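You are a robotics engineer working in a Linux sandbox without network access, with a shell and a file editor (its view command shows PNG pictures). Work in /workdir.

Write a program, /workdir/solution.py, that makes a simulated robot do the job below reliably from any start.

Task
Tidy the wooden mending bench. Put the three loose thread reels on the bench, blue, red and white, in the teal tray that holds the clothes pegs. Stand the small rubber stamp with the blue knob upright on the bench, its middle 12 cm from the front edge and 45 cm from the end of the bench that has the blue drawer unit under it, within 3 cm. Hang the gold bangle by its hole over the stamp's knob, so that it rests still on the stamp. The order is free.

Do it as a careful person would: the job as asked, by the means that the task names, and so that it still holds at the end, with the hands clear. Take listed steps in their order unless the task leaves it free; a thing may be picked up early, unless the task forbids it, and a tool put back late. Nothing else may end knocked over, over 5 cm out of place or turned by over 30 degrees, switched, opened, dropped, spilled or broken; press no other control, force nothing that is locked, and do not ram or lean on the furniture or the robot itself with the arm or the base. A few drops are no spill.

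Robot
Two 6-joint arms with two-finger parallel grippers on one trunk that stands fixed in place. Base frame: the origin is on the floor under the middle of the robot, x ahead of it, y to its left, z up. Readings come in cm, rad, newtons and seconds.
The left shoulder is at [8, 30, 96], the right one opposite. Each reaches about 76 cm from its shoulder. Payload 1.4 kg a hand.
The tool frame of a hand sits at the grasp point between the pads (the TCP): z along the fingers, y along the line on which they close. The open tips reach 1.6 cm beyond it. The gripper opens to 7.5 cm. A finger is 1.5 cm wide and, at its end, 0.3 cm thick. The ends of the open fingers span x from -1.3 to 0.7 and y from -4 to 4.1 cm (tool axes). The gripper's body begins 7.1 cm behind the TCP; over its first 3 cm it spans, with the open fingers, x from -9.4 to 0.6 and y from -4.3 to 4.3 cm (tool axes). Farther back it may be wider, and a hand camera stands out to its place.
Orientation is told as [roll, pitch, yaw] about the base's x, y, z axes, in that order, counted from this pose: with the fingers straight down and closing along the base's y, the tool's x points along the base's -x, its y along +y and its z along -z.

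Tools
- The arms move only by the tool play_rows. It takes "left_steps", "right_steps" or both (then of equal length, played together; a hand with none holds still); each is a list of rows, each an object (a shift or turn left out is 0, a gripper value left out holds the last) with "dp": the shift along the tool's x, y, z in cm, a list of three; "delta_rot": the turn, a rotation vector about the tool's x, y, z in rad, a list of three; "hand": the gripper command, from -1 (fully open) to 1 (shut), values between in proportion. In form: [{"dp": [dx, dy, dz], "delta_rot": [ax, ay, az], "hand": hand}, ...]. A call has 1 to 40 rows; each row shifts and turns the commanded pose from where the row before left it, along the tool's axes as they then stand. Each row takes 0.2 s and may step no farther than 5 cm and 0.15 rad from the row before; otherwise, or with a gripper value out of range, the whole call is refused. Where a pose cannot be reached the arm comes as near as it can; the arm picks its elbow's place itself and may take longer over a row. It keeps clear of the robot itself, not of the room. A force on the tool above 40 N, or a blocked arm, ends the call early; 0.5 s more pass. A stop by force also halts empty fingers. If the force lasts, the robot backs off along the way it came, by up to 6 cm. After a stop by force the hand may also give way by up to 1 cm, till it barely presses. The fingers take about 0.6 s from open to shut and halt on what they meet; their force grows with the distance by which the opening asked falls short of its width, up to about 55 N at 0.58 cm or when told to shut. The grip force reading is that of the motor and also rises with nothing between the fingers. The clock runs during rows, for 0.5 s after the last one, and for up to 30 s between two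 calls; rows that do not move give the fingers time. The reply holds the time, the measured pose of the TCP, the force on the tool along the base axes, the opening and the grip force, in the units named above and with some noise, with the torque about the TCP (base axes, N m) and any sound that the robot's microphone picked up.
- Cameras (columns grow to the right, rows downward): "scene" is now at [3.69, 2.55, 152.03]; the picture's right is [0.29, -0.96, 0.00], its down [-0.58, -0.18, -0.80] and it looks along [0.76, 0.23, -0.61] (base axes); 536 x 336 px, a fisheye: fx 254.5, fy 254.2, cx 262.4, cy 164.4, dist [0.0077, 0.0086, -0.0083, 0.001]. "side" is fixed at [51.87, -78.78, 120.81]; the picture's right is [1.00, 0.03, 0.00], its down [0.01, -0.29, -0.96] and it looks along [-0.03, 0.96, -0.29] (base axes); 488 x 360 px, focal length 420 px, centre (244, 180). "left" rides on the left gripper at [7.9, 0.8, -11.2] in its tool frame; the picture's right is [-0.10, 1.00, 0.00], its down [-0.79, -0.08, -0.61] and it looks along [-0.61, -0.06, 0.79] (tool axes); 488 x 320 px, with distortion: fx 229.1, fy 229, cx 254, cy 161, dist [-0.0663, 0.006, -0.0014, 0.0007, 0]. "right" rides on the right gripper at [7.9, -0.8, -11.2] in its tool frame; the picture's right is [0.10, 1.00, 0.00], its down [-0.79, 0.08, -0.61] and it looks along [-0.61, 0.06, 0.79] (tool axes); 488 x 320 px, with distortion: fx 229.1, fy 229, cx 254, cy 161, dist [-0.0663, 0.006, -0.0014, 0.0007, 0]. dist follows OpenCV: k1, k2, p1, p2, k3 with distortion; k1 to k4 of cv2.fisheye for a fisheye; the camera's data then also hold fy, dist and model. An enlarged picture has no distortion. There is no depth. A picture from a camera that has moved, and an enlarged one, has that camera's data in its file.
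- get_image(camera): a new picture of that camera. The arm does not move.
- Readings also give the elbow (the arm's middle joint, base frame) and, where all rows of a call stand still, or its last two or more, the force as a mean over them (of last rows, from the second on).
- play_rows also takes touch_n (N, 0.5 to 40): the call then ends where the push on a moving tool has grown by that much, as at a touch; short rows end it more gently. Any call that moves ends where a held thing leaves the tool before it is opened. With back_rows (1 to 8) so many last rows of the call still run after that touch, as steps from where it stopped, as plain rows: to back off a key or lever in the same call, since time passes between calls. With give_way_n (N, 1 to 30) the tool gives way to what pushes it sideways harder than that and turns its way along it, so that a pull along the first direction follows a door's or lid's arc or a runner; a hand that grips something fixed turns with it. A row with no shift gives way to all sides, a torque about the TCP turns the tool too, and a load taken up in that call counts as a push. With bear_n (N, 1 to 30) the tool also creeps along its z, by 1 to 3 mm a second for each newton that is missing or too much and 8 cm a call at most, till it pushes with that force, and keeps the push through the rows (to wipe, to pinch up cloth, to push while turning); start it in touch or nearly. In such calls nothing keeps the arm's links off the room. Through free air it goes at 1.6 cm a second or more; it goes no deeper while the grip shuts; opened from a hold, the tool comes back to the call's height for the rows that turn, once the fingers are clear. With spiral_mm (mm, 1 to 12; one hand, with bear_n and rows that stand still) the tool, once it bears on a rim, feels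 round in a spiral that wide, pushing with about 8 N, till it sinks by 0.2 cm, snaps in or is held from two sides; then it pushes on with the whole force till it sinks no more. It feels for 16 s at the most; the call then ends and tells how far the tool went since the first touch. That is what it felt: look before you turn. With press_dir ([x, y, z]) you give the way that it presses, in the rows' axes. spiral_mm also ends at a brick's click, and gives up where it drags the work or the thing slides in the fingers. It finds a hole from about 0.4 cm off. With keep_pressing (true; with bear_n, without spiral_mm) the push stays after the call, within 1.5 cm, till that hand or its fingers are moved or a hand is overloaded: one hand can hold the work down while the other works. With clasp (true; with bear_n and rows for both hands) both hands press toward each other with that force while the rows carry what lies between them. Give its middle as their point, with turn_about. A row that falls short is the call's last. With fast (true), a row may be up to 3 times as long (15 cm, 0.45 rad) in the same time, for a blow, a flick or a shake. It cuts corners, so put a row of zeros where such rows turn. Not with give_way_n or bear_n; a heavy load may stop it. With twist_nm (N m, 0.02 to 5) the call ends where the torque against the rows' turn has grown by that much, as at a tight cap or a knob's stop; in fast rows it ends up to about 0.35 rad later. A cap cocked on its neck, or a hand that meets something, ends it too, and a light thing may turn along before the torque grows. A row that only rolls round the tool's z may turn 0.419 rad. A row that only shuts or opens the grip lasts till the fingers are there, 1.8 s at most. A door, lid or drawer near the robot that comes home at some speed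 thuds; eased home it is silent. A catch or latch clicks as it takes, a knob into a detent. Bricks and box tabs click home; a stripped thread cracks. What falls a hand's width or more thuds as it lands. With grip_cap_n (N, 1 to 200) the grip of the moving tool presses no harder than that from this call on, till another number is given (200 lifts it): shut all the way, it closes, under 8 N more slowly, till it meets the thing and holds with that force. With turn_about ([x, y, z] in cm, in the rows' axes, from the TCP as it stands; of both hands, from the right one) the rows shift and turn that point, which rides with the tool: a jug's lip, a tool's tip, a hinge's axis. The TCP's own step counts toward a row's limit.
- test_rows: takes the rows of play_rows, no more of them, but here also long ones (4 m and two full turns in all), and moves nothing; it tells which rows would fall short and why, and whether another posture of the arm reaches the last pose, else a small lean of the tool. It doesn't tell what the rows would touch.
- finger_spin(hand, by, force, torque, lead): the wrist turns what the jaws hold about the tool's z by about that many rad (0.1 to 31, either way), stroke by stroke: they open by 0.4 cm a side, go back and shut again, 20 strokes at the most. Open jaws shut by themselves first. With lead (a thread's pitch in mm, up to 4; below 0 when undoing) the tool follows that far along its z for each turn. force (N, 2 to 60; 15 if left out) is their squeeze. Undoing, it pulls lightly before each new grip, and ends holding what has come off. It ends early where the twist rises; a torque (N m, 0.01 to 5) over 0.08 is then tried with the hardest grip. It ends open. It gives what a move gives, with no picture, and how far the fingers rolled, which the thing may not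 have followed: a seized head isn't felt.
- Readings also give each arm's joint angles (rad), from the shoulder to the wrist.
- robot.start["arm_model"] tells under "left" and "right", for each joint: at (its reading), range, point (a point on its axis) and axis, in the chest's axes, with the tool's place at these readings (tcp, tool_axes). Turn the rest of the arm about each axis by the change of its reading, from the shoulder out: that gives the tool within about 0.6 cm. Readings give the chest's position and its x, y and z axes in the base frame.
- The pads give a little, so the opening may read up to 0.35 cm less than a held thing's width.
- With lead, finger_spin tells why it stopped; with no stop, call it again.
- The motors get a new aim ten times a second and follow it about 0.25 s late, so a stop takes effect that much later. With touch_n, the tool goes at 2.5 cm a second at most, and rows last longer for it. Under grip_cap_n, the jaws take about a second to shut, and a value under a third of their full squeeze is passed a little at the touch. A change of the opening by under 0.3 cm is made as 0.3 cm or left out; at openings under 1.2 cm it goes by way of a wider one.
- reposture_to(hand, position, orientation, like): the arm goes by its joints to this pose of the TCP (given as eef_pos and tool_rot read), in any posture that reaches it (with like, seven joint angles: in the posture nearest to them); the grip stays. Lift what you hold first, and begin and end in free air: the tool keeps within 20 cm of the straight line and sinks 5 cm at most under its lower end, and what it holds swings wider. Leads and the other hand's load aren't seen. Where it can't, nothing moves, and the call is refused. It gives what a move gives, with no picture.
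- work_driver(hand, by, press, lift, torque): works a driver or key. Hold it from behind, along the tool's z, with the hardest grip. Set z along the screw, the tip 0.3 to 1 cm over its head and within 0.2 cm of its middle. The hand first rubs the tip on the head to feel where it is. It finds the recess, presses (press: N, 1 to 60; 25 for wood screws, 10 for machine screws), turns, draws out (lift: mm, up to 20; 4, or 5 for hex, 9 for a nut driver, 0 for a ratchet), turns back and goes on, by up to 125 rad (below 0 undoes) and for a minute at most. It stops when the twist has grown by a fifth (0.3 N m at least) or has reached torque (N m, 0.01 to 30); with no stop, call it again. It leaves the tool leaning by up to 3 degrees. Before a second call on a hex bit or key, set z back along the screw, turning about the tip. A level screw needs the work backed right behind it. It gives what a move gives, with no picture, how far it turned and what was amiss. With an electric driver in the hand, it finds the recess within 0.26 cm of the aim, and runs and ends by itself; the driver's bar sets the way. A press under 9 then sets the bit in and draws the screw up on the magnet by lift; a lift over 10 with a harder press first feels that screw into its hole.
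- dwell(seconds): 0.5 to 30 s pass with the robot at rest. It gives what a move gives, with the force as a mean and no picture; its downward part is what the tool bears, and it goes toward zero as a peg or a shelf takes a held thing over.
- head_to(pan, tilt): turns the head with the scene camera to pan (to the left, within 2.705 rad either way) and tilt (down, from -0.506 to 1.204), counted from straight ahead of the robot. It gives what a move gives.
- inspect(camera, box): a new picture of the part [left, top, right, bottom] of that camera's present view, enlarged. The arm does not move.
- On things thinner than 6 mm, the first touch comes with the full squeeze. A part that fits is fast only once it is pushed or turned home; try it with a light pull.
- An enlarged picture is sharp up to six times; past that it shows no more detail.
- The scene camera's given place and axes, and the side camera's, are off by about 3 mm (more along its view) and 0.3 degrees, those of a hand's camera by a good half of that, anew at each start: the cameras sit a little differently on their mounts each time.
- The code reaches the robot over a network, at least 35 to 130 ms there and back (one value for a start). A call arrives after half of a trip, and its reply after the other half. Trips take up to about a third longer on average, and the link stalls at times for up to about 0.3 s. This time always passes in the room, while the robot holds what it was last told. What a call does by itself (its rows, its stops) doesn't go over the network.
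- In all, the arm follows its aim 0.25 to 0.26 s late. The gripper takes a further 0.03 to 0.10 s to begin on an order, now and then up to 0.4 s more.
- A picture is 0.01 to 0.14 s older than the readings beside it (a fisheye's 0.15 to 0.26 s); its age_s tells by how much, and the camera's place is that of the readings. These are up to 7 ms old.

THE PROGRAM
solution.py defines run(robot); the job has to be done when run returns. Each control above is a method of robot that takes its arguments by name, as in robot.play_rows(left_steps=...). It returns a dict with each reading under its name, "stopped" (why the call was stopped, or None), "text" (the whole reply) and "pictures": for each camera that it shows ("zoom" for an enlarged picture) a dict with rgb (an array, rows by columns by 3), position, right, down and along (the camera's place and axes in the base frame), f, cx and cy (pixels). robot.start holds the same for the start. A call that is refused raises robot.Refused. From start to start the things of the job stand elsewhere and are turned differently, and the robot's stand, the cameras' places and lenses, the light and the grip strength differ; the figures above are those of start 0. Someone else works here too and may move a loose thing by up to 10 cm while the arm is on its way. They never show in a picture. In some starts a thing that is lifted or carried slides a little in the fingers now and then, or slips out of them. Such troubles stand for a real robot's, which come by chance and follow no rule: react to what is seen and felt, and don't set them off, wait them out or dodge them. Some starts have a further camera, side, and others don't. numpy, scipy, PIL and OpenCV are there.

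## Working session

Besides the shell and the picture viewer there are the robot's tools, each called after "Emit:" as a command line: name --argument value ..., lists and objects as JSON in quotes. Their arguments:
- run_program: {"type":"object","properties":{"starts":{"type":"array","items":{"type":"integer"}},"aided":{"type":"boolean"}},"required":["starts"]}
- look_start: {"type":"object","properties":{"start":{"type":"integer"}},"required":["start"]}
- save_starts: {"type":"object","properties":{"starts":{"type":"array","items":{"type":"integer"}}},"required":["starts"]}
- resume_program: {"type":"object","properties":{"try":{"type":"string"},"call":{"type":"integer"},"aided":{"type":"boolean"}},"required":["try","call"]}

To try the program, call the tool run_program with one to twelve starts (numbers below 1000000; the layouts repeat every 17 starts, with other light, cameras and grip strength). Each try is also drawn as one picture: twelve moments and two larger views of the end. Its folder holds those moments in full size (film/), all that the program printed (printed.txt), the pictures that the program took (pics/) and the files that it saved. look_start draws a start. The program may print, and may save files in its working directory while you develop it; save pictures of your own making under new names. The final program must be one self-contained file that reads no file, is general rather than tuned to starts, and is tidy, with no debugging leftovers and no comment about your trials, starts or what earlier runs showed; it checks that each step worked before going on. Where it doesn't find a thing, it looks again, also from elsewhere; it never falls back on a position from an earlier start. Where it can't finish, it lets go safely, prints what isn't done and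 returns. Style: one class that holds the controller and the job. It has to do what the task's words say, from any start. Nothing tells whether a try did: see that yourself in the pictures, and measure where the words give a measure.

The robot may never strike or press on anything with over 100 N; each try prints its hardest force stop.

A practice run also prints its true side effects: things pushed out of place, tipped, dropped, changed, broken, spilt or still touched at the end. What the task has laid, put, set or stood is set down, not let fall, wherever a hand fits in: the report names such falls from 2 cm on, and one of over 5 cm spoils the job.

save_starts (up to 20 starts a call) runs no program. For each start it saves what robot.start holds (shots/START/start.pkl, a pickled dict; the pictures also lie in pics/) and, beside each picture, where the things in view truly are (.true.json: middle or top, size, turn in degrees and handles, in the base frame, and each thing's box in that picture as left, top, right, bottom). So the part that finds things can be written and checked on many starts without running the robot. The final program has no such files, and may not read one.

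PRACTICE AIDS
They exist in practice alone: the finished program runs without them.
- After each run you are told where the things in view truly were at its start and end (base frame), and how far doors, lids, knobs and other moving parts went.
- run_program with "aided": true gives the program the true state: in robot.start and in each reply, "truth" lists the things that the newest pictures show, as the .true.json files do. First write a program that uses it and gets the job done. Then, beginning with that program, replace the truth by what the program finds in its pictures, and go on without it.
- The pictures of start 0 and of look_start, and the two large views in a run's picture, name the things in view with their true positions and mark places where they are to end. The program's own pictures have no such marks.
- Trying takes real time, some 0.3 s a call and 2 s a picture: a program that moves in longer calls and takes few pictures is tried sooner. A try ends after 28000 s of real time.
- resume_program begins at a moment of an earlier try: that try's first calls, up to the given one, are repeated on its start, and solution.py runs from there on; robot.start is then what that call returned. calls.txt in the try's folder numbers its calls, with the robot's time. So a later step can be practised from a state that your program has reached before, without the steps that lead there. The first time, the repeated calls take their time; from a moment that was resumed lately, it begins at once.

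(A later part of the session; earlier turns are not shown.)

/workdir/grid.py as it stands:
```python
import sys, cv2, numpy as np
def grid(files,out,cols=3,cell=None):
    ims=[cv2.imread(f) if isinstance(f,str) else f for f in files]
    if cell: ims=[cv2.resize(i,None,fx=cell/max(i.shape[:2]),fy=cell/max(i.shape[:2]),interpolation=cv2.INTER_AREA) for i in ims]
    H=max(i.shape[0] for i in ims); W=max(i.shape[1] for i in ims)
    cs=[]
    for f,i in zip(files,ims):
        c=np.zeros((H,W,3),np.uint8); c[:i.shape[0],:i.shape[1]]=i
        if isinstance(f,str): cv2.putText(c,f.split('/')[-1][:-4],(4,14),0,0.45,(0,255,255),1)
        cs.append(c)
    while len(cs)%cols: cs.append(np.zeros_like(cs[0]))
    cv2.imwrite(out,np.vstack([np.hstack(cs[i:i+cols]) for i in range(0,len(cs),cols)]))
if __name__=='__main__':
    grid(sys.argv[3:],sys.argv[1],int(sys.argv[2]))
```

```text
truly, parts that move: peg jaw turns from 0 (shut) to 20 (open) degrees: -0 at the start, -0 to -0 on the way, -0 at the end; peg jaw turns from 0 (shut) to 20 (open) degrees: -0 at the start, -0 to -0 on the way, -0 at the end; peg jaw turns from 0 (shut) to 20 (open) degrees: -0 at the start, -0 to -0 on the way, -0 at the end; peg jaw turns from 0 (shut) to 20 (open) degrees: -0 at the start, -0 to -0 on the way, -0 at the end; peg jaw turns from 0 (shut) to 20 (open) degrees: -0 at the start, -0 to -0 on the way, -0 at the end; peg jaw turns from 0 (shut) to 20 (open) degrees: -0 at the start, -0 to -0 on the way, -0 at the end; peg jaw turns from 0 (shut) to 20 (open) degrees: -0 at the start, -0 to -0 on the way, -0 at the end; sewing machine crank turns from 0 (shut) to 360 (open) degrees: -0 at the start, -0 to -0 on the way, -0 at the end
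Setback: no way to set the blue reel down.
The blue reel is in the tray.
The red reel was left in the tray, but the last look did not show it.
The white reel is in the tray.
The stamp is standing in its place.
The bangle is resting on the stamp.

start 425007: the program ran to its end; ended at 215 s after 157 calls; force stops 0; side effects: none; picture: runs/022_start425007/film.png
truly, at the start (base frame, cm): thread reel middle [40.8, -6.4, 88.0], turned 148.0 degrees; teal peg tray top [50.0, -22.0, 86.4], turned -90.0 degrees; thread reel middle [52.8, 3.9, 88.0], turned -169.0 degrees; thread reel middle [53.1, -3.9, 88.0], turned 169.0 degrees; self-inking stamp middle [60.0, -4.0, 89.8], turned -4.0 degrees; mending bench top [58.0, -28.0, 86.0], turned -180.0 degrees; bangle middle [44.2, 15.3, 86.5], turned -121.0 degrees; denim pocket middle [51.7, 31.7, 86.1], its own corners [[59.1, 39.0, 86.1], [45.4, 39.4, 86.1], [44.6, 24.7, 86.1], [58.4, 24.3, 86.1]], 100% lying open; peg jaw middle [46.1, -26.8, 86.9], turned to -0.0 degrees (shut 0.0, open 20.0); clothes peg middle [47.1, -26.5, 86.9], turned -90.0 degrees; peg jaw middle [49.6, -26.8, 86.9], turned to -0.0 degrees (shut 0.0, open 20.0); peg jaw middle [46.1, -17.8, 86.9], turned to -0.0 degrees (shut 0.0, open 20.0); soap end middle [49.0, -38.0, 86.5], turned -150.0 degrees; clothes peg middle [50.6, -26.5, 86.9], turned -90.0 degrees; clothes peg middle [47.1, -17.5, 86.9], turned -90.0 degrees; peg tray middle [50.0, -22.0, 88.0], turned -90.0 degrees
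truly, at the end (base frame, cm): thread reel middle [53.9, -24.5, 89.4], turned 120.0 degrees; teal peg tray top [50.0, -22.0, 86.4], turned -90.0 degrees; thread reel middle [46.9, -24.4, 89.4], turned 164.0 degrees; thread reel middle [53.7, -15.9, 89.4], turned 156.0 degrees; self-inking stamp middle [49.5, 4.4, 89.8], turned 20.0 degrees; mending bench top [58.0, -28.0, 86.0], turned -180.0 degrees; bangle middle [49.6, 4.2, 88.9], turned -138.0 degrees; soap end middle [49.0, -44.0, 86.5], turned -90.0 degrees; soap end middle [49.0, -38.0, 86.5], turned -150.0 degrees; peg jaw middle [46.1, -26.8, 86.9], turned to -0.0 degrees (shut 0.0, open 20.0); clothes peg middle [47.1, -26.5, 86.9], turned -90.0 degrees; peg jaw middle [49.6, -26.8, 86.9], turned to -0.0 degrees (shut 0.0, open 20.0); soap end middle [55.0, -44.0, 86.5], turned -120.0 degrees; soap end middle [55.0, -38.0, 86.5], turned -180.0 degrees; clothes peg middle [50.6, -26.5, 86.9], turned -90.0 degrees; denim pocket middle [51.7, 31.7, 86.1], its own corners [[59.1, 39.0, 86.1], [45.4, 39.4, 86.1], [44.6, 24.7, 86.1], [58.4, 24.3, 86.1]], 100% lying open
truly, parts that move: peg jaw turns from 0 (shut) to 20 (open) degrees: -0 at the start, -0 to -0 on the way, -0 at the end; peg jaw turns from 0 (shut) to 20 (open) degrees: -0 at the start, -0 to -0 on the way, -0 at the end; peg jaw turns from 0 (shut) to 20 (open) degrees: -0 at the start, -0 to -0 on the way, -0 at the end; peg jaw turns from 0 (shut) to 20 (open) degrees: -0 at the start, -0 to -0 on the way, -0 at the end; peg jaw turns from 0 (shut) to 20 (open) degrees: -0 at the start, -0 to -0 on the way, -0 at the end; peg jaw turns from 0 (shut) to 20 (open) degrees: -0 at the start, -0 to -0 on the way, -0 at the end
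The blue reel is in the tray.
The red reel is in the tray.
The white reel is in the tray.
The stamp is standing in its place.
The bangle is resting on the stamp.

start 255008: the program ran to its end; ended at 228 s after 160 calls; force stops 0; side effects: none; picture: runs/022_start255008/film.png
truly, at the start (base frame, cm): thread reel middle [42.5, -8.3, 88.0], turned 103.0 degrees; teal peg tray top [45.0, -22.0, 86.4], turned -90.0 degrees; thread reel middle [36.5, -6.2, 88.0], turned -43.0 degrees; thread reel middle [56.4, -4.2, 88.0], turned -46.0 degrees; self-inking stamp middle [56.9, 4.6, 89.8], turned -168.0 degrees; mending bench top [53.0, -28.0, 86.0], turned -180.0 degrees; bangle middle [43.2, 18.0, 86.5], turned 90.0 degrees; denim pocket middle [46.7, 31.7, 86.1], its own corners [[54.1, 39.0, 86.1], [40.4, 39.4, 86.1], [39.6, 24.7, 86.1], [53.4, 24.3, 86.1]], 100% lying open; peg jaw middle [41.1, -26.8, 86.9], turned to -0.0 degrees (shut 0.0, open 20.0); clothes peg middle [42.1, -26.5, 86.9], turned -90.0 degrees; peg jaw middle [44.6, -26.8, 86.9], turned to -0.0 degrees (shut 0.0, open 20.0); clothes peg middle [45.6, -26.5, 86.9], turned -90.0 degrees; soap end middle [44.0, -38.0, 86.5], turned -150.0 degrees; peg jaw middle [41.1, -17.8, 86.9], turned to -0.0 degrees (shut 0.0, open 20.0); peg tray middle [45.0, -22.0, 88.0], turned -90.0 degrees; clothes peg middle [42.1, -17.5, 86.9], turned -90.0 degrees
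truly, at the end (base frame, cm): thread reel middle [49.1, -15.9, 89.4], turned 148.0 degrees; teal peg tray top [45.2, -21.8, 86.4], turned -90.0 degrees; thread reel middle [41.7, -24.6, 89.4], turned -71.0 degrees; thread reel middle [41.5, -16.1, 89.4], turned -61.0 degrees; self-inking stamp middle [45.4, 4.8, 89.8], turned -174.0 degrees; mending bench top [53.0, -28.0, 86.0], turned -180.0 degrees; bangle middle [45.5, 4.9, 88.9], turned 62.0 degrees; soap end middle [44.0, -44.0, 86.5], turned -90.0 degrees; soap end middle [44.0, -38.0, 86.5], turned -150.0 degrees; denim pocket middle [46.7, 31.7, 86.1], its own corners [[54.1, 39.0, 86.1], [40.4, 39.4, 86.1], [39.6, 24.7, 86.1], [53.4, 24.3, 86.1]], 100% lying open; peg jaw middle [41.3, -26.6, 86.9], turned to -0.0 degrees (shut 0.0, open 20.0); clothes peg middle [42.3, -26.3, 86.9], turned -90.0 degrees; soap end middle [50.0, -44.0, 86.5], turned -120.0 degrees; soap end middle [50.0, -38.0, 86.5], turned -180.0 degrees; peg jaw middle [44.8, -26.7, 86.9], turned to -0.0 degrees (shut 0.0, open 20.0); clothes peg middle [45.8, -26.3, 86.9], turned -91.0 degrees
truly, parts that move: peg jaw turns from 0 (shut) to 20 (open) degrees: -0 at the start, -0 to -0 on the way, -0 at the end; peg jaw turns from 0 (shut) to 20 (open) degrees: -0 at the start, -0 to -0 on the way, -0 at the end; peg jaw turns from 0 (shut) to 20 (open) degrees: -0 at the start, -0 to -0 on the way, -0 at the end; peg jaw turns from 0 (shut) to 20 (open) degrees: -0 at the start, -0 to -0 on the way, -0 at the end; peg jaw turns from 0 (shut) to 20 (open) degrees: -0 at the start, -0 to -0 on the way, -0 at the end; peg jaw turns from 0 (shut) to 20 (open) degrees: -0 at the start, -0 to -0 on the way, -0 at the end; peg jaw turns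 from 0 (shut) to 20 (open) degrees: -0 at the start, -0 to -0 on the way, -0 at the end; peg jaw turns from 0 (shut) to 20 (open) degrees: -0 at the start, -0 to -0 on the way, -0 at the end
The blue reel is in the tray.
The red reel is in the tray.
The white reel is in the tray.
The stamp is standing in its place.
The bangle is resting on the stamp.

start 935009: the program ran to its end; ended at 242 s after 174 calls; force stops 0; side effects: none; picture: runs/022_start935009/film.png
truly, at the start (base frame, cm): thread reel middle [50.8, -3.1, 88.0], turned 23.0 degrees; teal peg tray top [50.0, -22.0, 86.4], turned -90.0 degrees; thread reel middle [41.5, 0.1, 88.0], turned -61.0 degrees; thread reel middle [59.2, -10.5, 88.0], turned 4.0 degrees; self-inking stamp middle [60.3, 11.5, 89.8], turned -59.0 degrees; mending bench top [58.0, -28.0, 86.0], turned -180.0 degrees; bangle middle [49.2, 15.8, 86.5], turned 152.0 degrees; denim pocket middle [51.7, 31.7, 86.1], its own corners [[59.1, 39.0, 86.1], [45.4, 39.4, 86.1], [44.6, 24.7, 86.1], [58.4, 24.3, 86.1]], 100% lying open; peg jaw middle [46.1, -26.8, 86.9], turned to -0.0 degrees (shut 0.0, open 20.0); clothes peg middle [47.1, -26.5, 86.9], turned -90.0 degrees; peg jaw middle [49.6, -26.8, 86.9], turned to -0.0 degrees (shut 0.0, open 20.0); peg jaw middle [46.1, -17.8, 86.9], turned to -0.0 degrees (shut 0.0, open 20.0); soap end middle [49.0, -38.0, 86.5], turned -150.0 degrees; clothes peg middle [50.6, -26.5, 86.9], turned -90.0 degrees; clothes peg middle [47.1, -17.5, 86.9], turned -90.0 degrees; peg tray middle [50.0, -22.0, 88.0], turned -90.0 degrees
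truly, at the end (base frame, cm): thread reel middle [46.7, -24.6, 89.4], turned -1.0 degrees; teal peg tray top [50.0, -22.0, 86.4], turned -90.0 degrees; thread reel middle [53.8, -24.5, 89.4], turned -96.0 degrees; thread reel middle [53.2, -16.0, 89.4], turned 24.0 degrees; self-inking stamp middle [48.6, 4.4, 89.8], turned -128.0 degrees; mending bench top [58.0, -28.0, 86.0], turned -180.0 degrees; bangle middle [48.6, 4.5, 88.9], turned 133.0 degrees; soap end middle [49.0, -44.0, 86.5], turned -90.0 degrees; soap end middle [49.0, -38.0, 86.5], turned -150.0 degrees; peg jaw middle [46.1, -26.8, 86.9], turned to -0.0 degrees (shut 0.0, open 20.0); clothes peg middle [47.1, -26.5, 86.9], turned -90.0 degrees; denim pocket middle [51.7, 31.7, 86.1], its own corners [[59.1, 39.0, 86.1], [45.4, 39.4, 86.1], [44.6, 24.7, 86.1], [58.4, 24.3, 86.1]], 100% lying open; peg jaw middle [49.6, -26.8, 86.9], turned to -0.0 degrees (shut 0.0, open 20.0); soap end middle [55.0, -44.0, 86.5], turned -120.0 degrees; soap end middle [55.0, -38.0, 86.5], turned -180.0 degrees; clothes peg middle [50.6, -26.5, 86.9], turned -90.0 degrees
truly, parts that move: peg jaw turns from 0 (shut) to 20 (open) degrees: -0 at the start, -0 to -0 on the way, -0 at the end; peg jaw turns from 0 (shut) to 20 (open) degrees: -0 at the start, -0 to -0 on the way, -0 at the end; peg jaw turns from 0 (shut) to 20 (open) degrees: -0 at the start, -0 to -0 on the way, -0 at the end; peg jaw turns from 0 (shut) to 20 (open) degrees: -0 at the start, -0 to -0 on the way, -0 at the end; peg jaw turns from 0 (shut) to 20 (open) degrees: -0 at the start, -0 to -0 on the way, -0 at the end; peg jaw turns from 0 (shut) to 20 (open) degrees: -0 at the start, -0 to -0 on the way, -0 at the end; sewing machine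 crank turns from 0 (shut) to 360 (open) degrees: -0 at the start, -0 to -0 on the way, -0 at the end; presser foot slides from 0 (shut) to 27 (open) mm: 0 at the start, 0 to 0 on the way, 0 at the end
Setback: the blue reel is not where it was.
Setback: the blue reel is not where it was.
The blue reel is in the tray.
The red reel is in the tray.
The white reel is in the tray.
The stamp is standing in its place.
The bangle is resting on the stamp.

start 3410: the program ran to its end; ended at 222 s after 160 calls; force stops 0; side effects: none; picture: runs/022_start3410/film.png
truly, at the start (base frame, cm): thread reel middle [49.1, 1.0, 88.0], turned 171.0 degrees; teal peg tray top [45.0, -22.0, 86.4], turned -90.0 degrees; thread reel middle [44.4, 4.7, 88.0], turned 153.0 degrees; thread reel middle [61.1, -1.5, 88.0], turned 62.0 degrees; self-inking stamp middle [55.8, 8.5, 89.8], turned -77.0 degrees; mending bench top [53.0, -28.0, 86.0], turned -180.0 degrees; bangle middle [46.2, 15.9, 86.5], turned 84.0 degrees; denim pocket middle [46.7, 31.7, 86.1], its own corners [[54.1, 39.0, 86.1], [40.4, 39.4, 86.1], [39.6, 24.7, 86.1], [53.4, 24.3, 86.1]], 100% lying open; peg jaw middle [41.1, -26.8, 86.9], turned to -0.0 degrees (shut 0.0, open 20.0); clothes peg middle [42.1, -26.5, 86.9], turned -90.0 degrees; peg jaw middle [44.6, -26.8, 86.9], turned to -0.0 degrees (shut 0.0, open 20.0); clothes peg middle [45.6, -26.5, 86.9], turned -90.0 degrees; soap end middle [44.0, -38.0, 86.5], turned -150.0 degrees; peg jaw middle [41.1, -17.8, 86.9], turned to -0.0 degrees (shut 0.0, open 20.0); peg tray middle [45.0, -22.0, 88.0], turned -90.0 degrees; clothes peg middle [42.1, -17.5, 86.9], turned -90.0 degrees
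truly, at the end (base frame, cm): thread reel middle [40.3, -16.3, 89.4], turned 158.0 degrees; teal peg tray top [45.0, -22.0, 86.4], turned -90.0 degrees; thread reel middle [42.2, -25.0, 89.4], turned 119.0 degrees; thread reel middle [49.1, -17.6, 89.4], turned 35.0 degrees; self-inking stamp middle [45.6, 5.0, 89.8], turned -133.0 degrees; mending bench top [53.0, -28.0, 86.0], turned -180.0 degrees; bangle middle [45.7, 4.7, 88.9], turned 57.0 degrees; soap end middle [44.0, -44.0, 86.5], turned -90.0 degrees; soap end middle [44.0, -38.0, 86.5], turned -150.0 degrees; peg jaw middle [41.1, -26.8, 86.9], turned to -0.0 degrees (shut 0.0, open 20.0); clothes peg middle [42.1, -26.5, 86.9], turned -90.0 degrees; soap end middle [50.0, -44.0, 86.5], turned -120.0 degrees; peg jaw middle [44.6, -26.8, 86.9], turned to -0.0 degrees (shut 0.0, open 20.0); denim pocket middle [46.7, 31.7, 86.1], its own corners [[54.1, 39.0, 86.1], [40.4, 39.4, 86.1], [39.6, 24.7, 86.1], [53.4, 24.3, 86.1]], 100% lying open; soap end middle [50.0, -38.0, 86.5], turned -180.0 degrees; clothes peg middle [45.6, -26.5, 86.9], turned -90.0 degrees
truly, parts that move: peg jaw turns from 0 (shut) to 20 (open) degrees: -0 at the start, -0 to -0 on the way, -0 at the end; peg jaw turns from 0 (shut) to 20 (open) degrees: -0 at the start, -0 to -0 on the way, -0 at the end; peg jaw turns from 0 (shut) to 20 (open) degrees: -0 at the start, -0 to -0 on the way, -0 at the end; peg jaw turns from 0 (shut) to 20 (open) degrees: -0 at the start, -0 to -0 on the way, -0 at the end; peg jaw turns from 0 (shut) to 20 (open) degrees: -0 at the start, -0 to -0 on the way, -0 at the end; peg jaw turns from 0 (shut) to 20 (open) degrees: -0 at the start, -0 to -0 on the way, -0 at the end; peg jaw turns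 from 0 (shut) to 20 (open) degrees: -0 at the start, -0 to -0 on the way, -0 at the end; sewing machine crank turns from 0 (shut) to 360 (open) degrees: -0 at the start, -0 to -0 on the way, -0 at the end
The blue reel is in the tray.
The red reel is in the tray.
The white reel is in the tray.
The stamp is standing in its place.
The bangle is resting on the stamp.

start 680012: the program ran to its end; ended at 271 s after 208 calls; force stops 0; side effects: none; picture: runs/022_start680012/film.png
truly, at the start (base frame, cm): thread reel middle [46.1, 0.0, 88.0], turned 160.0 degrees; teal peg tray top [50.0, -27.0, 86.4], turned -90.0 degrees; thread reel middle [45.9, 9.0, 88.0], turned -93.0 degrees; thread reel middle [47.6, -7.7, 88.0], turned -122.0 degrees; self-inking stamp middle [58.8, -0.8, 89.8], turned 175.0 degrees; mending bench top [58.0, -33.0, 86.0], turned -180.0 degrees; bangle middle [60.6, 11.4, 86.5], turned -14.0 degrees; denim pocket middle [51.7, 26.7, 86.1], its own corners [[59.1, 34.0, 86.1], [45.4, 34.4, 86.1], [44.6, 19.7, 86.1], [58.4, 19.3, 86.1]], 100% lying open; peg jaw middle [46.1, -31.8, 86.9], turned to -0.0 degrees (shut 0.0, open 20.0); clothes peg middle [47.1, -31.5, 86.9], turned -90.0 degrees; peg jaw middle [46.1, -22.8, 86.9], turned to -0.0 degrees (shut 0.0, open 20.0); clothes peg middle [47.1, -22.5, 86.9], turned -90.0 degrees; peg jaw middle [49.6, -31.8, 86.9], turned to -0.0 degrees (shut 0.0, open 20.0); peg tray middle [50.0, -27.0, 88.0], turned -90.0 degrees; clothes peg middle [50.6, -31.5, 86.9], turned -90.0 degrees; peg jaw middle [49.6, -22.8, 86.9], turned to -0.0 degrees (shut 0.0, open 20.0)
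truly, at the end (base frame, cm): thread reel middle [53.9, -21.1, 89.4], turned 130.0 degrees; teal peg tray top [50.0, -27.0, 86.4], turned -90.0 degrees; thread reel middle [49.8, -29.7, 89.4], turned -137.0 degrees; thread reel middle [45.4, -20.8, 89.4], turned -137.0 degrees; self-inking stamp middle [49.5, -0.7, 89.8], turned -168.0 degrees; mending bench top [58.0, -33.0, 86.0], turned -180.0 degrees; bangle middle [49.7, -0.8, 88.9], turned -43.0 degrees; peg jaw middle [46.1, -31.8, 86.9], turned to -0.0 degrees (shut 0.0, open 20.0); soap end middle [49.0, -43.0, 86.5], turned -150.0 degrees; soap end middle [49.0, -49.0, 86.5], turned -90.0 degrees; clothes peg middle [47.1, -31.5, 86.9], turned -90.0 degrees; peg jaw middle [49.6, -31.8, 86.9], turned to -0.0 degrees (shut 0.0, open 20.0); clothes peg middle [50.6, -31.5, 86.9], turned -90.0 degrees; peg jaw middle [46.1, -22.8, 86.9], turned to -0.0 degrees (shut 0.0, open 20.0); peg tray middle [50.0, -27.0, 88.0], turned -90.0 degrees; soap end middle [55.0, -43.0, 86.5], turned -180.0 degrees
truly, parts that move: peg jaw turns from 0 (shut) to 20 (open) degrees: -0 at the start, -0 to -0 on the way, -0 at the end; peg jaw turns from 0 (shut) to 20 (open) degrees: -0 at the start, -0 to -0 on the way, -0 at the end; peg jaw turns from 0 (shut) to 20 (open) degrees: -0 at the start, -0 to -0 on the way, -0 at the end; peg jaw turns from 0 (shut) to 20 (open) degrees: -0 at the start, -0 to -0 on the way, -0 at the end; peg jaw turns from 0 (shut) to 20 (open) degrees: -0 at the start, -0 to -0 on the way, -0 at the end; peg jaw turns from 0 (shut) to 20 (open) degrees: -0 at the start, -0 to -0 on the way, -0 at the end; sewing machine crank turns from 0 (shut) to 360 (open) degrees: -0 at the start,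 -0 to -0 on the way, -0 at the end; presser foot slides from 0 (shut) to 27 (open) mm: 0 at the start, 0 to 0 on the way, 0 at the end
The blue reel was left in the tray, but the last look did not show it.
The red reel is in the tray.
The white reel is in the tray.
The stamp is standing in its place.
The bangle is resting on the stamp.
```

```bash
cd /workdir && cmp job.py solution.py && cmp job_v6.py solution.py && wc solution.py && ls && ls runs runs/022 runs/022/* | head -80
```

```text
 1325  8609 71962 solution.py
__pycache__
aided1.py
c1.py
c2.py
c3.py
d1.py
d2.py
d3.py
d4.py
d5.py
d6.py
data
dev.py
e1.py
e2.py
e3.py
e4.py
e5.py
ed.py
ends.py
fits.py
grid.py
held.py
hook.py
job.py
job_v1.py
job_v2.py
job_v3.py
job_v4.py
job_v5.py
job_v6.py
lab.py
m1.py
m2.py
miss.py
mk.sh
mont.py
o0.txt
o1.txt
pics
probe.py
replay.py
runs
shape.py
shots
showlog.py
solution.py
start0
summ.py
t1.py
t2.py
t3.py
t4.py
t5.py
t6.py
t7.py
t8.py
t9.py
u1.py
u2.py
u3.py
u4.py
u5.py
u6.py
v
vis.py
w1.py
w2.py
w3.py
w4.py
w5.py
w6.py
w7.py
runs:
003_start3
004_start0
005_start0
006_start0
007_start0
008_start1
008_start2
008_start4
008_start5
008_start6
008_start9
009_start0
009_start6
010_start10
010_start6
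010_start7
010_start8
011_start12
011_start13
011_start14
011_start15
011_start18
011_start19
011_start20
011_start21
012_start22
012_start23
012_start24
012_start25
012_start26
012_start27
012_start29
012_start30
012_start31
012_start32
012_start34
012_start35
013_start36
013_start37
013_start38
013_start39
015_start37
017_start36
017_start37
017_start38
017_start39
017_start40
017_start41
017_start42
017_start43
017_start44
017_start46
017_start47
017_start48
018_start48
019_start12
019_start18
019_start25
019_start41
019_start46
019_start48
020_start37
021_start18
021_start25
021_start37
021_start41
021_start46
021_start48
022_start170005
022_start1704
022_start255008
022_start340001
022_start3410
022_start425007
022_start510000
022_start680012
022_start68002
022_start850003
022_start8506ls: cannot access 'runs/022': No such file or directory
ls: cannot access 'runs/022/*': No such file or directory
```

```bash
cd /workdir && sed -n 1,330p solution.py
```

```text
"""Tidy the mending bench: reels into the peg tray, the stamp to its place, the bangle over the stamp's knob.

The scene camera finds the bench edges and the things by fitting their outlines. The hand cameras fit the same
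outlines from close by, which tells where a hand truly is and how a thing sits in it. Lengths are in cm.
"""
from contextlib import suppress
from types import SimpleNamespace as Record

import cv2
import numpy as np
from scipy.spatial.transform import Rotation

BENCH = 86.0                    # height of the bench top
BENCH_FACE = 3.3                # its thickness
FROM_FRONT, FROM_END = 12.0, 45.0
PEG_TOP, RIM = BENCH + 1.4, BENCH + 4.0         # heights in the tray
BLOCK_TOP = BENCH + 2.5         # the stamp's block, on which the bangle comes to rest
RING_RADIUS, RING_TUBE = 3.1, 0.5
TRAVEL_HEIGHT = BENCH + 11.5    # an empty hand clears everything at this height
WOOD = 0.15, -0.3, 5.05         # its usual tone: the logs of red and of blue over green, and of its brightness
FOUND = 0.4                     # least score of an outline that counts as the thing
MOST_ERROR = 3.8                # a hand is never farther than this from where it is read
TRIES = 8                       # for each thing
ROUNDS = 40                     # steps in all
UP = np.array([0.0, 0.0, 1.0])
FINGERS_DOWN = np.diag([-1.0, 1, -1])
NO_ERROR = np.zeros(3), np.eye(3)
SIDE = {'left': 1, 'right': -1}
REELS = ('blue reel', 'red reel', 'white reel')


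class Setback(Exception):
    """A step did not work out; the job looks again and goes on from what it sees."""


class OutOfReach(Setback):
    """An arm could not follow its way to the end."""


def turn(vector):
    return Rotation.from_rotvec(vector).as_matrix()


def turn_of(matrix):
    return Rotation.from_matrix(matrix).as_rotvec()


def unit(v):
    return v / (np.linalg.norm(v, axis=-1, keepdims=True) + 1e-9)


def turn_between(a, b):
    """The shortest rotation vector that takes the direction a to b."""
    axis = np.cross(a, b)
    return unit(axis) * np.arctan2(np.linalg.norm(axis), a @ b)


def flat(v):
    return v * [1, 1, 0]


def apart(a, b):
    return np.linalg.norm(flat(a - b), axis=-1)


def heading(v):
    return np.arctan2(v[1], v[0])


def wrap(angle, period=2 * np.pi):
    return (angle + period / 2) % period - period / 2


def ramp(x, zero, one):
    return np.clip((x - zero) / (one - zero), 0, 1)


def lattice(*axes):
    return np.stack(np.meshgrid(*axes, indexing='ij'), -1).reshape(-1, len(axes)).astype(float)


def span(half, step):
    return np.arange(-round(half / step), round(half / step) + 1) * step


def sight_axes(eye, place):
    """Two axes across the line of sight, and one along it."""
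    ray = unit(place - eye)
    across = unit(np.cross(ray, UP))
    return np.array([across, np.cross(ray, across), ray]).T


def tool_axes(yaw, pitch, roll=0.0):
    """Fingers down, pitched forward, rolled about the level forward line and turned about the vertical."""
    return turn(yaw * UP) @ turn([roll, 0, 0]) @ turn([0, -pitch, 0]) @ FINGERS_DOWN


def blend(start, end, share):
    return start[0] + share * (end[0] - start[0]), start[1] @ turn(share * turn_of(start[1].T @ end[1]))


def between(start, end, step):
    """Evenly spaced poses that lead from start to end."""
    length, angle = np.linalg.norm(end[0] - start[0]), np.linalg.norm(turn_of(start[1].T @ end[1]))
    count = int(np.ceil(max(1, length / step, angle / 0.09)))
    return [blend(start, end, i / count) for i in range(1, count + 1)]


def rounded(half_x, half_y, *levels):
    """Corners of a convex solid: arcs of each (radius, height) about a rectangle's corners."""
    a = (np.arange(24) + 0.5) * np.pi / 12
    c, s = np.cos(a), np.sin(a)
    return np.vstack([np.c_[half_x * np.sign(c) + r * c, half_y * np.sign(s) + r * s, 0 * a + z] for r, z in levels])


def reel_parts(colour):
    foot = [('hole', rounded(0, 0, (0.38, -2))), ('white', rounded(0, 0, (1.33, -2), (1.33, -1.72)))]
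    head = [(kind, corners * [1, 1, -1]) for kind, corners in foot[::-1]]
    return foot + [(colour, rounded(0, 0, (1.2, -1.72), (1.2, 1.72)))] + head


# What the cameras see: coloured convex parts about each thing's middle, from the foot up.
PARTS = {
    **{name: reel_parts(name.split()[0]) for name in REELS},
    'stamp': [('dark', np.vstack([rounded(2.6, 0.95, (0.1, -3.8)),
                                  rounded(2.78, 1.12, (0.2, -3.4), (0.2, -1.45), (0.05, -1.3))])),
              ('blue', rounded(0, 0, (1.1, -1.3), (0.8, 0.33))),
              ('blue', rounded(0, 0, (0.8, 0.33), (1.54, 2.33), (1.39, 3.58), (0.2, 3.8)))],
    'tray': [('teal', rounded(8.6, 5.1, (1.2, -2), (1.4, -1.7), (1.4, 1.4))),
             ('teal', rounded(8.6, 5.1, (1.75, 1.4), (1.75, 1.75)))],
}
# What the hands keep clear of: prisms as (half x, half y, corner radius, half wall or 0 if solid, bottom, top).
SOLIDS = {
    **{name: [(0, 0, 1.35, 0, -2, 2)] for name in REELS},
    'stamp': [(2.8, 1.15, 0.2, 0, -3.8, -1.3), (0, 0, 1.55, 0, -1.3, 3.8)],
    'bangle': [(0, 0, RING_RADIUS, RING_TUBE, -RING_TUBE, RING_TUBE)],
    'tray': [(8.6, 5.1, 1.35, 0.4, -2, 2), (8.6, 5.1, 1, 0, -2, -0.6)],
}
# A finger from its tip back: (tool z, its far edge in tool x, thickness).
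FINGER = np.array([(1.6, -0.5, 0.3), (0, -1.7, 0.6), (-1, -2.6, 0.8), (-2, -3.6, 1.2), (-3, -4.7, 1.6),
                   (-4, -6, 2.1), (-5, -9.4, 2.5), (-7, -9.4, 2.5)])


def finger_points(opening, side):
    return np.array([(x, side * (opening / 2 + y), z) for z, far, thick in FINGER
                     for x in np.linspace(far, 0.6, 4) for y in (0, thick)])


def tips_at(place, axes, opening, height):
    """The tool's place, shifted along its fingers so that their lowest point is at this height."""
    tips = np.vstack([finger_points(opening, 1), finger_points(opening, -1)]) @ axes.T + place
    return place + (height - tips[:, 2].min()) * axes[:, 2] / axes[2, 2]


def hand_points(opening):
    body = lattice([-9, -5, -1, 2.5], [-4.3, 0, 4.3], [-8, -11, -14])
    camera = lattice([4.5, 7, 10], [-2.2, 0, 2.2], [-13.3, -10.7])
    return np.vstack([finger_points(opening, 1), finger_points(opening, -1), body, camera])


def thing_points(name):
    return np.vstack([rounded(x, y, (r + wall, low), (r + wall, high)) for x, y, r, wall, low, high in SOLIDS[name]])


def surroundings(thing, margin):
    points = thing_points(thing.name) @ thing.axes.T
    return thing.place + points + margin * unit(points)


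def distance_to(thing, points):
    local = (points - thing.place) @ thing.axes
    gaps = []
    for half_x, half_y, radius, wall, low, high in SOLIDS[thing.name]:
        out = np.linalg.norm(np.maximum(np.abs(local[..., :2]) - [half_x, half_y], 0), axis=-1) - radius
        out = np.abs(out) - wall if wall else out
        over = np.maximum(low - local[..., 2], local[..., 2] - high)
        gaps.append(np.hypot(np.maximum(out, 0), np.maximum(over, 0)) + np.minimum(np.maximum(out, over), 0))
    return np.min(gaps, 0)


def half_height(name, axes):
    return -(thing_points(name) @ axes.T)[:, 2].min()


def nested(a, b):
    """Whether one thing is in or round the other: a reel in the tray, or the stamp in the bangle."""
    if a.name == 'tray' or b.name == 'tray':
        axes = a.axes if a.name == 'tray' else b.axes
        return bool((np.abs((a.place - b.place) @ axes)[:2] < [10.2, 6.8]).all())
    return {a.name, b.name} == {'stamp', 'bangle'} and apart(a.place, b.place) < RING_RADIUS - RING_TUBE


def upright(thing):
    return abs(thing.axes[2, 2]) > 0.75


def settling(axes, stand=False):
    """The least turn that makes a thing stand or lie level; with stand, that sets it on its foot."""
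    along = axes[:, 2]
    rest = UP if stand else np.sign(along[2]) * UP if abs(along[2]) > 0.75 else unit(flat(along))
    return turn(turn_between(along, rest))


def camera_of(picture):
    return Record(position=np.array(picture['position'], float), model=picture.get('model'), dist=picture.get('dist'),
                  axes=np.array([picture['right'], picture['down'], picture['along']], float).T,
                  focal=np.array([picture['f'], picture.get('fy', picture['f'])]),
                  centre=np.array([picture['cx'], picture['cy']]), size=np.array(picture['rgb'].shape[1::-1]))


def unclipped(rgb):
    """Give overexposed wood its tint back, as far as the blue channel still tells it from white."""
    red, green, blue = np.moveaxis(rgb, 2, 0)
    tinted = ramp(blue, 252, 243) * ramp(red - blue, 3, 12)
    green = green + tinted * ramp(green, 244, 251) * np.maximum(blue * np.exp(-WOOD[1]) - green, 0)
    red = red + tinted * ramp(red, 244, 251) * np.maximum(green * np.exp(WOOD[0]) - red, 0)
    return np.dstack([red, green, blue]).astype(np.float32)


def view_of(picture):
    """A picture's camera with maps of how well each pixel fits each colour, judged against the bench's wood."""
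    view = camera_of(picture)
    view.rgb = unclipped(cv2.GaussianBlur(picture['rgb'].astype(np.float32), (0, 0), 0.8))
    log = np.log(view.rgb + 8)
    tone = np.dstack([log[..., 0] - log[..., 1], log[..., 2] - log[..., 1], log.mean(2)])
    few = tone[::4, ::4].reshape(-1, 3)
    woody = few[(np.abs(few[:, 0] - 0.15) < 0.3) & (np.abs(few[:, 1] + 0.38) < 0.24) & (few[:, 2] > 4.2)]
    wood = np.array(WOOD)
    for width in (0.25, 0.1, 0.06, 0.06):
        near = woody[np.abs(woody[:, :2] - wood[:2]).max(1) < width]
        if len(near) > 50:
            wood = np.median(near, 0)
    red, blue, light = np.moveaxis(tone - wood.astype(np.float32), 2, 0)
    view.light = np.ascontiguousarray(light)
    view.free = np.ones_like(view.light)
    view.maps = {
        'wood': ramp(abs(blue), 0.12, 0.05) * ramp(abs(red), 0.2, 0.1),
        'white': (ramp(blue, 0.05, 0.15) * ramp(blue, 0.46, 0.36) * ramp(abs(red + 0.13), 0.3, 0.17)
                  * ramp(light, -1.3, -0.8)),
        'red': ramp(red, 0.1, 0.35) * ramp(blue, 0, 0.1),
        'blue': ramp(blue, 0.38, 0.52),
        'dark': (ramp(light, -0.5, -0.95) * ramp(abs(red + 0.1), 0.45, 0.3) * ramp(blue, -0.02, 0.08)
                 * (1 - ramp(blue, 0.38, 0.52) * ramp(light, -1.3, -1))),
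        'gold': (np.maximum(ramp(blue, -0.04, -0.14), ramp(light, -0.35, -0.85) * ramp(blue, 0.16, 0.06))
                 * ramp(blue, -0.65, -0.5)),
        'hole': ramp(light - cv2.blur(view.light, (21, 21)), 0, -0.3),
        'yellow': ramp(blue, -0.3, -0.55),
        'teal': ramp(red, -0.27, -0.5) * ramp(blue, 0.52, 0.42) * ramp(blue, 0.05, 0.13)}
    view.maps['grey'] = view.maps['dark'] * (1 - view.maps['blue']) * (1 - view.maps['red'])
    return view


def project(view, points):
    local = (points - view.position) @ view.axes
    xy = local[..., :2] / np.maximum(local[..., 2:], 1.0)
    if view.model == 'fisheye':
        r = np.linalg.norm(xy, axis=-1, keepdims=True) + 1e-9
        angle = np.arctan(r)
        xy = xy * angle * np.polyval([*view.dist[::-1], 1], angle ** 2) / r
    elif view.model:
        xy = xy * (1 + view.dist[0] * np.minimum((xy ** 2).sum(-1, keepdims=True), 2))
    return xy * view.focal + view.centre


def sample(image, pixels):
    where = (pixels.reshape(-1, pixels.shape[-2], 2) - 0.5).astype(np.float32)
    return cv2.remap(image, where, None, cv2.INTER_LINEAR).reshape(pixels.shape[:-1] + image.shape[2:])


def hide(view, points):
    """Mark the part of the picture that these points cover as telling nothing."""
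    hull = cv2.convexHull(np.clip(project(view, points), -5000, 5000).astype(np.int32))
    cv2.fillConvexPoly(view.free, hull, 0)
    cv2.polylines(view.free, [hull], True, 0, 7)


def without(view, colour=None, things=()):
    """The view with everything of this colour, and these things, marked as telling nothing."""
    view = Record(**{**vars(view), 'free': view.free.copy()})
    if colour:
        view.free *= 1 - cv2.dilate(view.maps[colour], np.ones((5, 5)))
    for thing in things:
        if thing.name == 'bangle':
            tube = [(RING_RADIUS + RING_TUBE * np.cos(a), RING_TUBE * np.sin(a)) for a in np.arange(6) * np.pi / 3]
            ring = rounded(0, 0, *tube).reshape(6, -1, 3) @ thing.axes.T + thing.place
            for k in range(ring.shape[1]):
                hide(view, ring[:, [k - 1, k]].reshape(-1, 3))
        else:
            hide(view, surroundings(thing, 0.1))
    return view


def hide_near_walls(view, tray):
    eye = (view.position - tray.place) @ tray.axes
    for axis, inner in enumerate((9.6, 6.1)):
        if abs(eye[axis]) > inner:
            wall = lattice([-10.4, 10.4], [-6.9, 6.9], [-2, 1.8])
            wall[:, axis] = np.sign(eye[axis]) * np.maximum(wall[:, axis], inner)
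            hide(view, wall @ tray.axes.T + tray.place)


def outline(view, name, place, axes):
    """Points on a thing's visible edges, their outward normals in the picture and the colour just inside each."""
    eye = (view.position - place) @ axes
    if name == 'bangle':
        a = np.arange(48) * np.pi / 24
        spoke = np.c_[np.cos(a), np.sin(a), 0 * a]
        out = unit(np.cross(eye - RING_RADIUS * spoke, np.cross(UP, spoke)))
        out = np.vstack([out, -out])
        points = (RING_RADIUS * np.vstack([spoke, spoke]) + RING_TUBE * out) @ axes.T + place
        return points, unit(project(view, points + 0.01 * out @ axes.T) - project(view, points)), np.full(96, 'gold')
    parts = PARTS[name][::1 if eye[2] > 0 else -1]
    scale = view.focal[0] / np.linalg.norm(eye)
    hulls = []
    for _, corners in parts:
        corners = corners @ axes.T + place
        pixels = project(view, corners)
        order = cv2.convexHull(pixels.astype(np.float32), returnPoints=False)[:, 0]
        sides = np.roll(pixels[order], -1, 0) - pixels[order]
        hulls.append((corners[order], pixels[order], unit(sides[:, ::-1] * [1, -1]), np.hypot(*sides.T)))
    found = []
    for k, (corners, _, normals, lengths) in enumerate(hulls):
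        ends = np.r_[0, np.cumsum(lengths)]
        along = np.linspace(0, ends[-1], int(np.clip(ends[-1] / (0.22 * scale), 8, 120)), endpoint=False)
        j = np.searchsorted(ends, along, 'right') - 1
        points = corners[j] + (np.roll(corners, -1, 0) - corners)[j] * ((along - ends[j]) / lengths[j])[:, None]
        beyond = project(view, points) + 0.04 * scale * normals[j]
        seen = np.ones(len(j), bool)
        for other, (_, rim, facing, _) in enumerate(hulls):
            if other > k or (other < k and parts[other][0] == parts[k][0]):
```

```bash
cd /workdir && cat ends.py; ls runs/022_start510000; ls runs | tail -20; ls shots
```

```text
import sys,pickle,cv2,numpy as np
from grid import grid
from job import *
out=[]
for d in sys.argv[1:]:
    st,c=pickle.load(open(d+'/calls.pkl','rb'))
    p=[x[2]['pictures']['zoom'] for x in c if x[0]=='inspect' and x[1]['camera']=='scene' and x[1]['box'][2]-x[1]['box'][0]>200][-1]
    g=np.array([l for l in open(d+'/log.txt') if l.startswith('goal')][0].split('[')[1].split(']')[0].split(),float)
    u=project(camera_of(p),g+[[14,8,3],[-10,-42,0]]).astype(int); im=p['rgb'][u[0,1]:u[1,1],u[0,0]:u[1,0],::-1].copy(); im=cv2.resize(im,None,fx=480/im.shape[1],fy=480/im.shape[1],interpolation=cv2.INTER_CUBIC)
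    cv2.putText(im,d.split('_')[-1],(4,14),0,.5,(0,0,0),2); out.append(im)
grid(out,'v/a.png',3 if len(out)>4 else 2)
calls.txt
film
film.png
pics
printed.txt
solution.py
019_start48
020_start37
021_start18
021_start25
021_start37
021_start41
021_start46
021_start48
022_start170005
022_start1704
022_start255008
022_start340001
022_start3410
022_start425007
022_start510000
022_start680012
022_start68002
022_start850003
022_start8506
022_start935009
0
1
10
1006
12
13
14
15
17
2
20007
202
3
300008
303
4
404
5
5001
5002
5003
5004
5005
5006
5007
5008
5010
5011
5012
5013
5015
5016
5017
5018
5019
5020
5021
5022
505
6
6001
6002
6003
6004
6005
6006
6007
6008
6009
6010
6011
6013
6014
6015
6016
6018
6019
6020
6021
6022
7
8
9
999999
```

Emit:
run_program --starts '[11,16]'

```text
start 11: the simulator could not run this start; take another

start 16: the simulator could not run this start; take another
```

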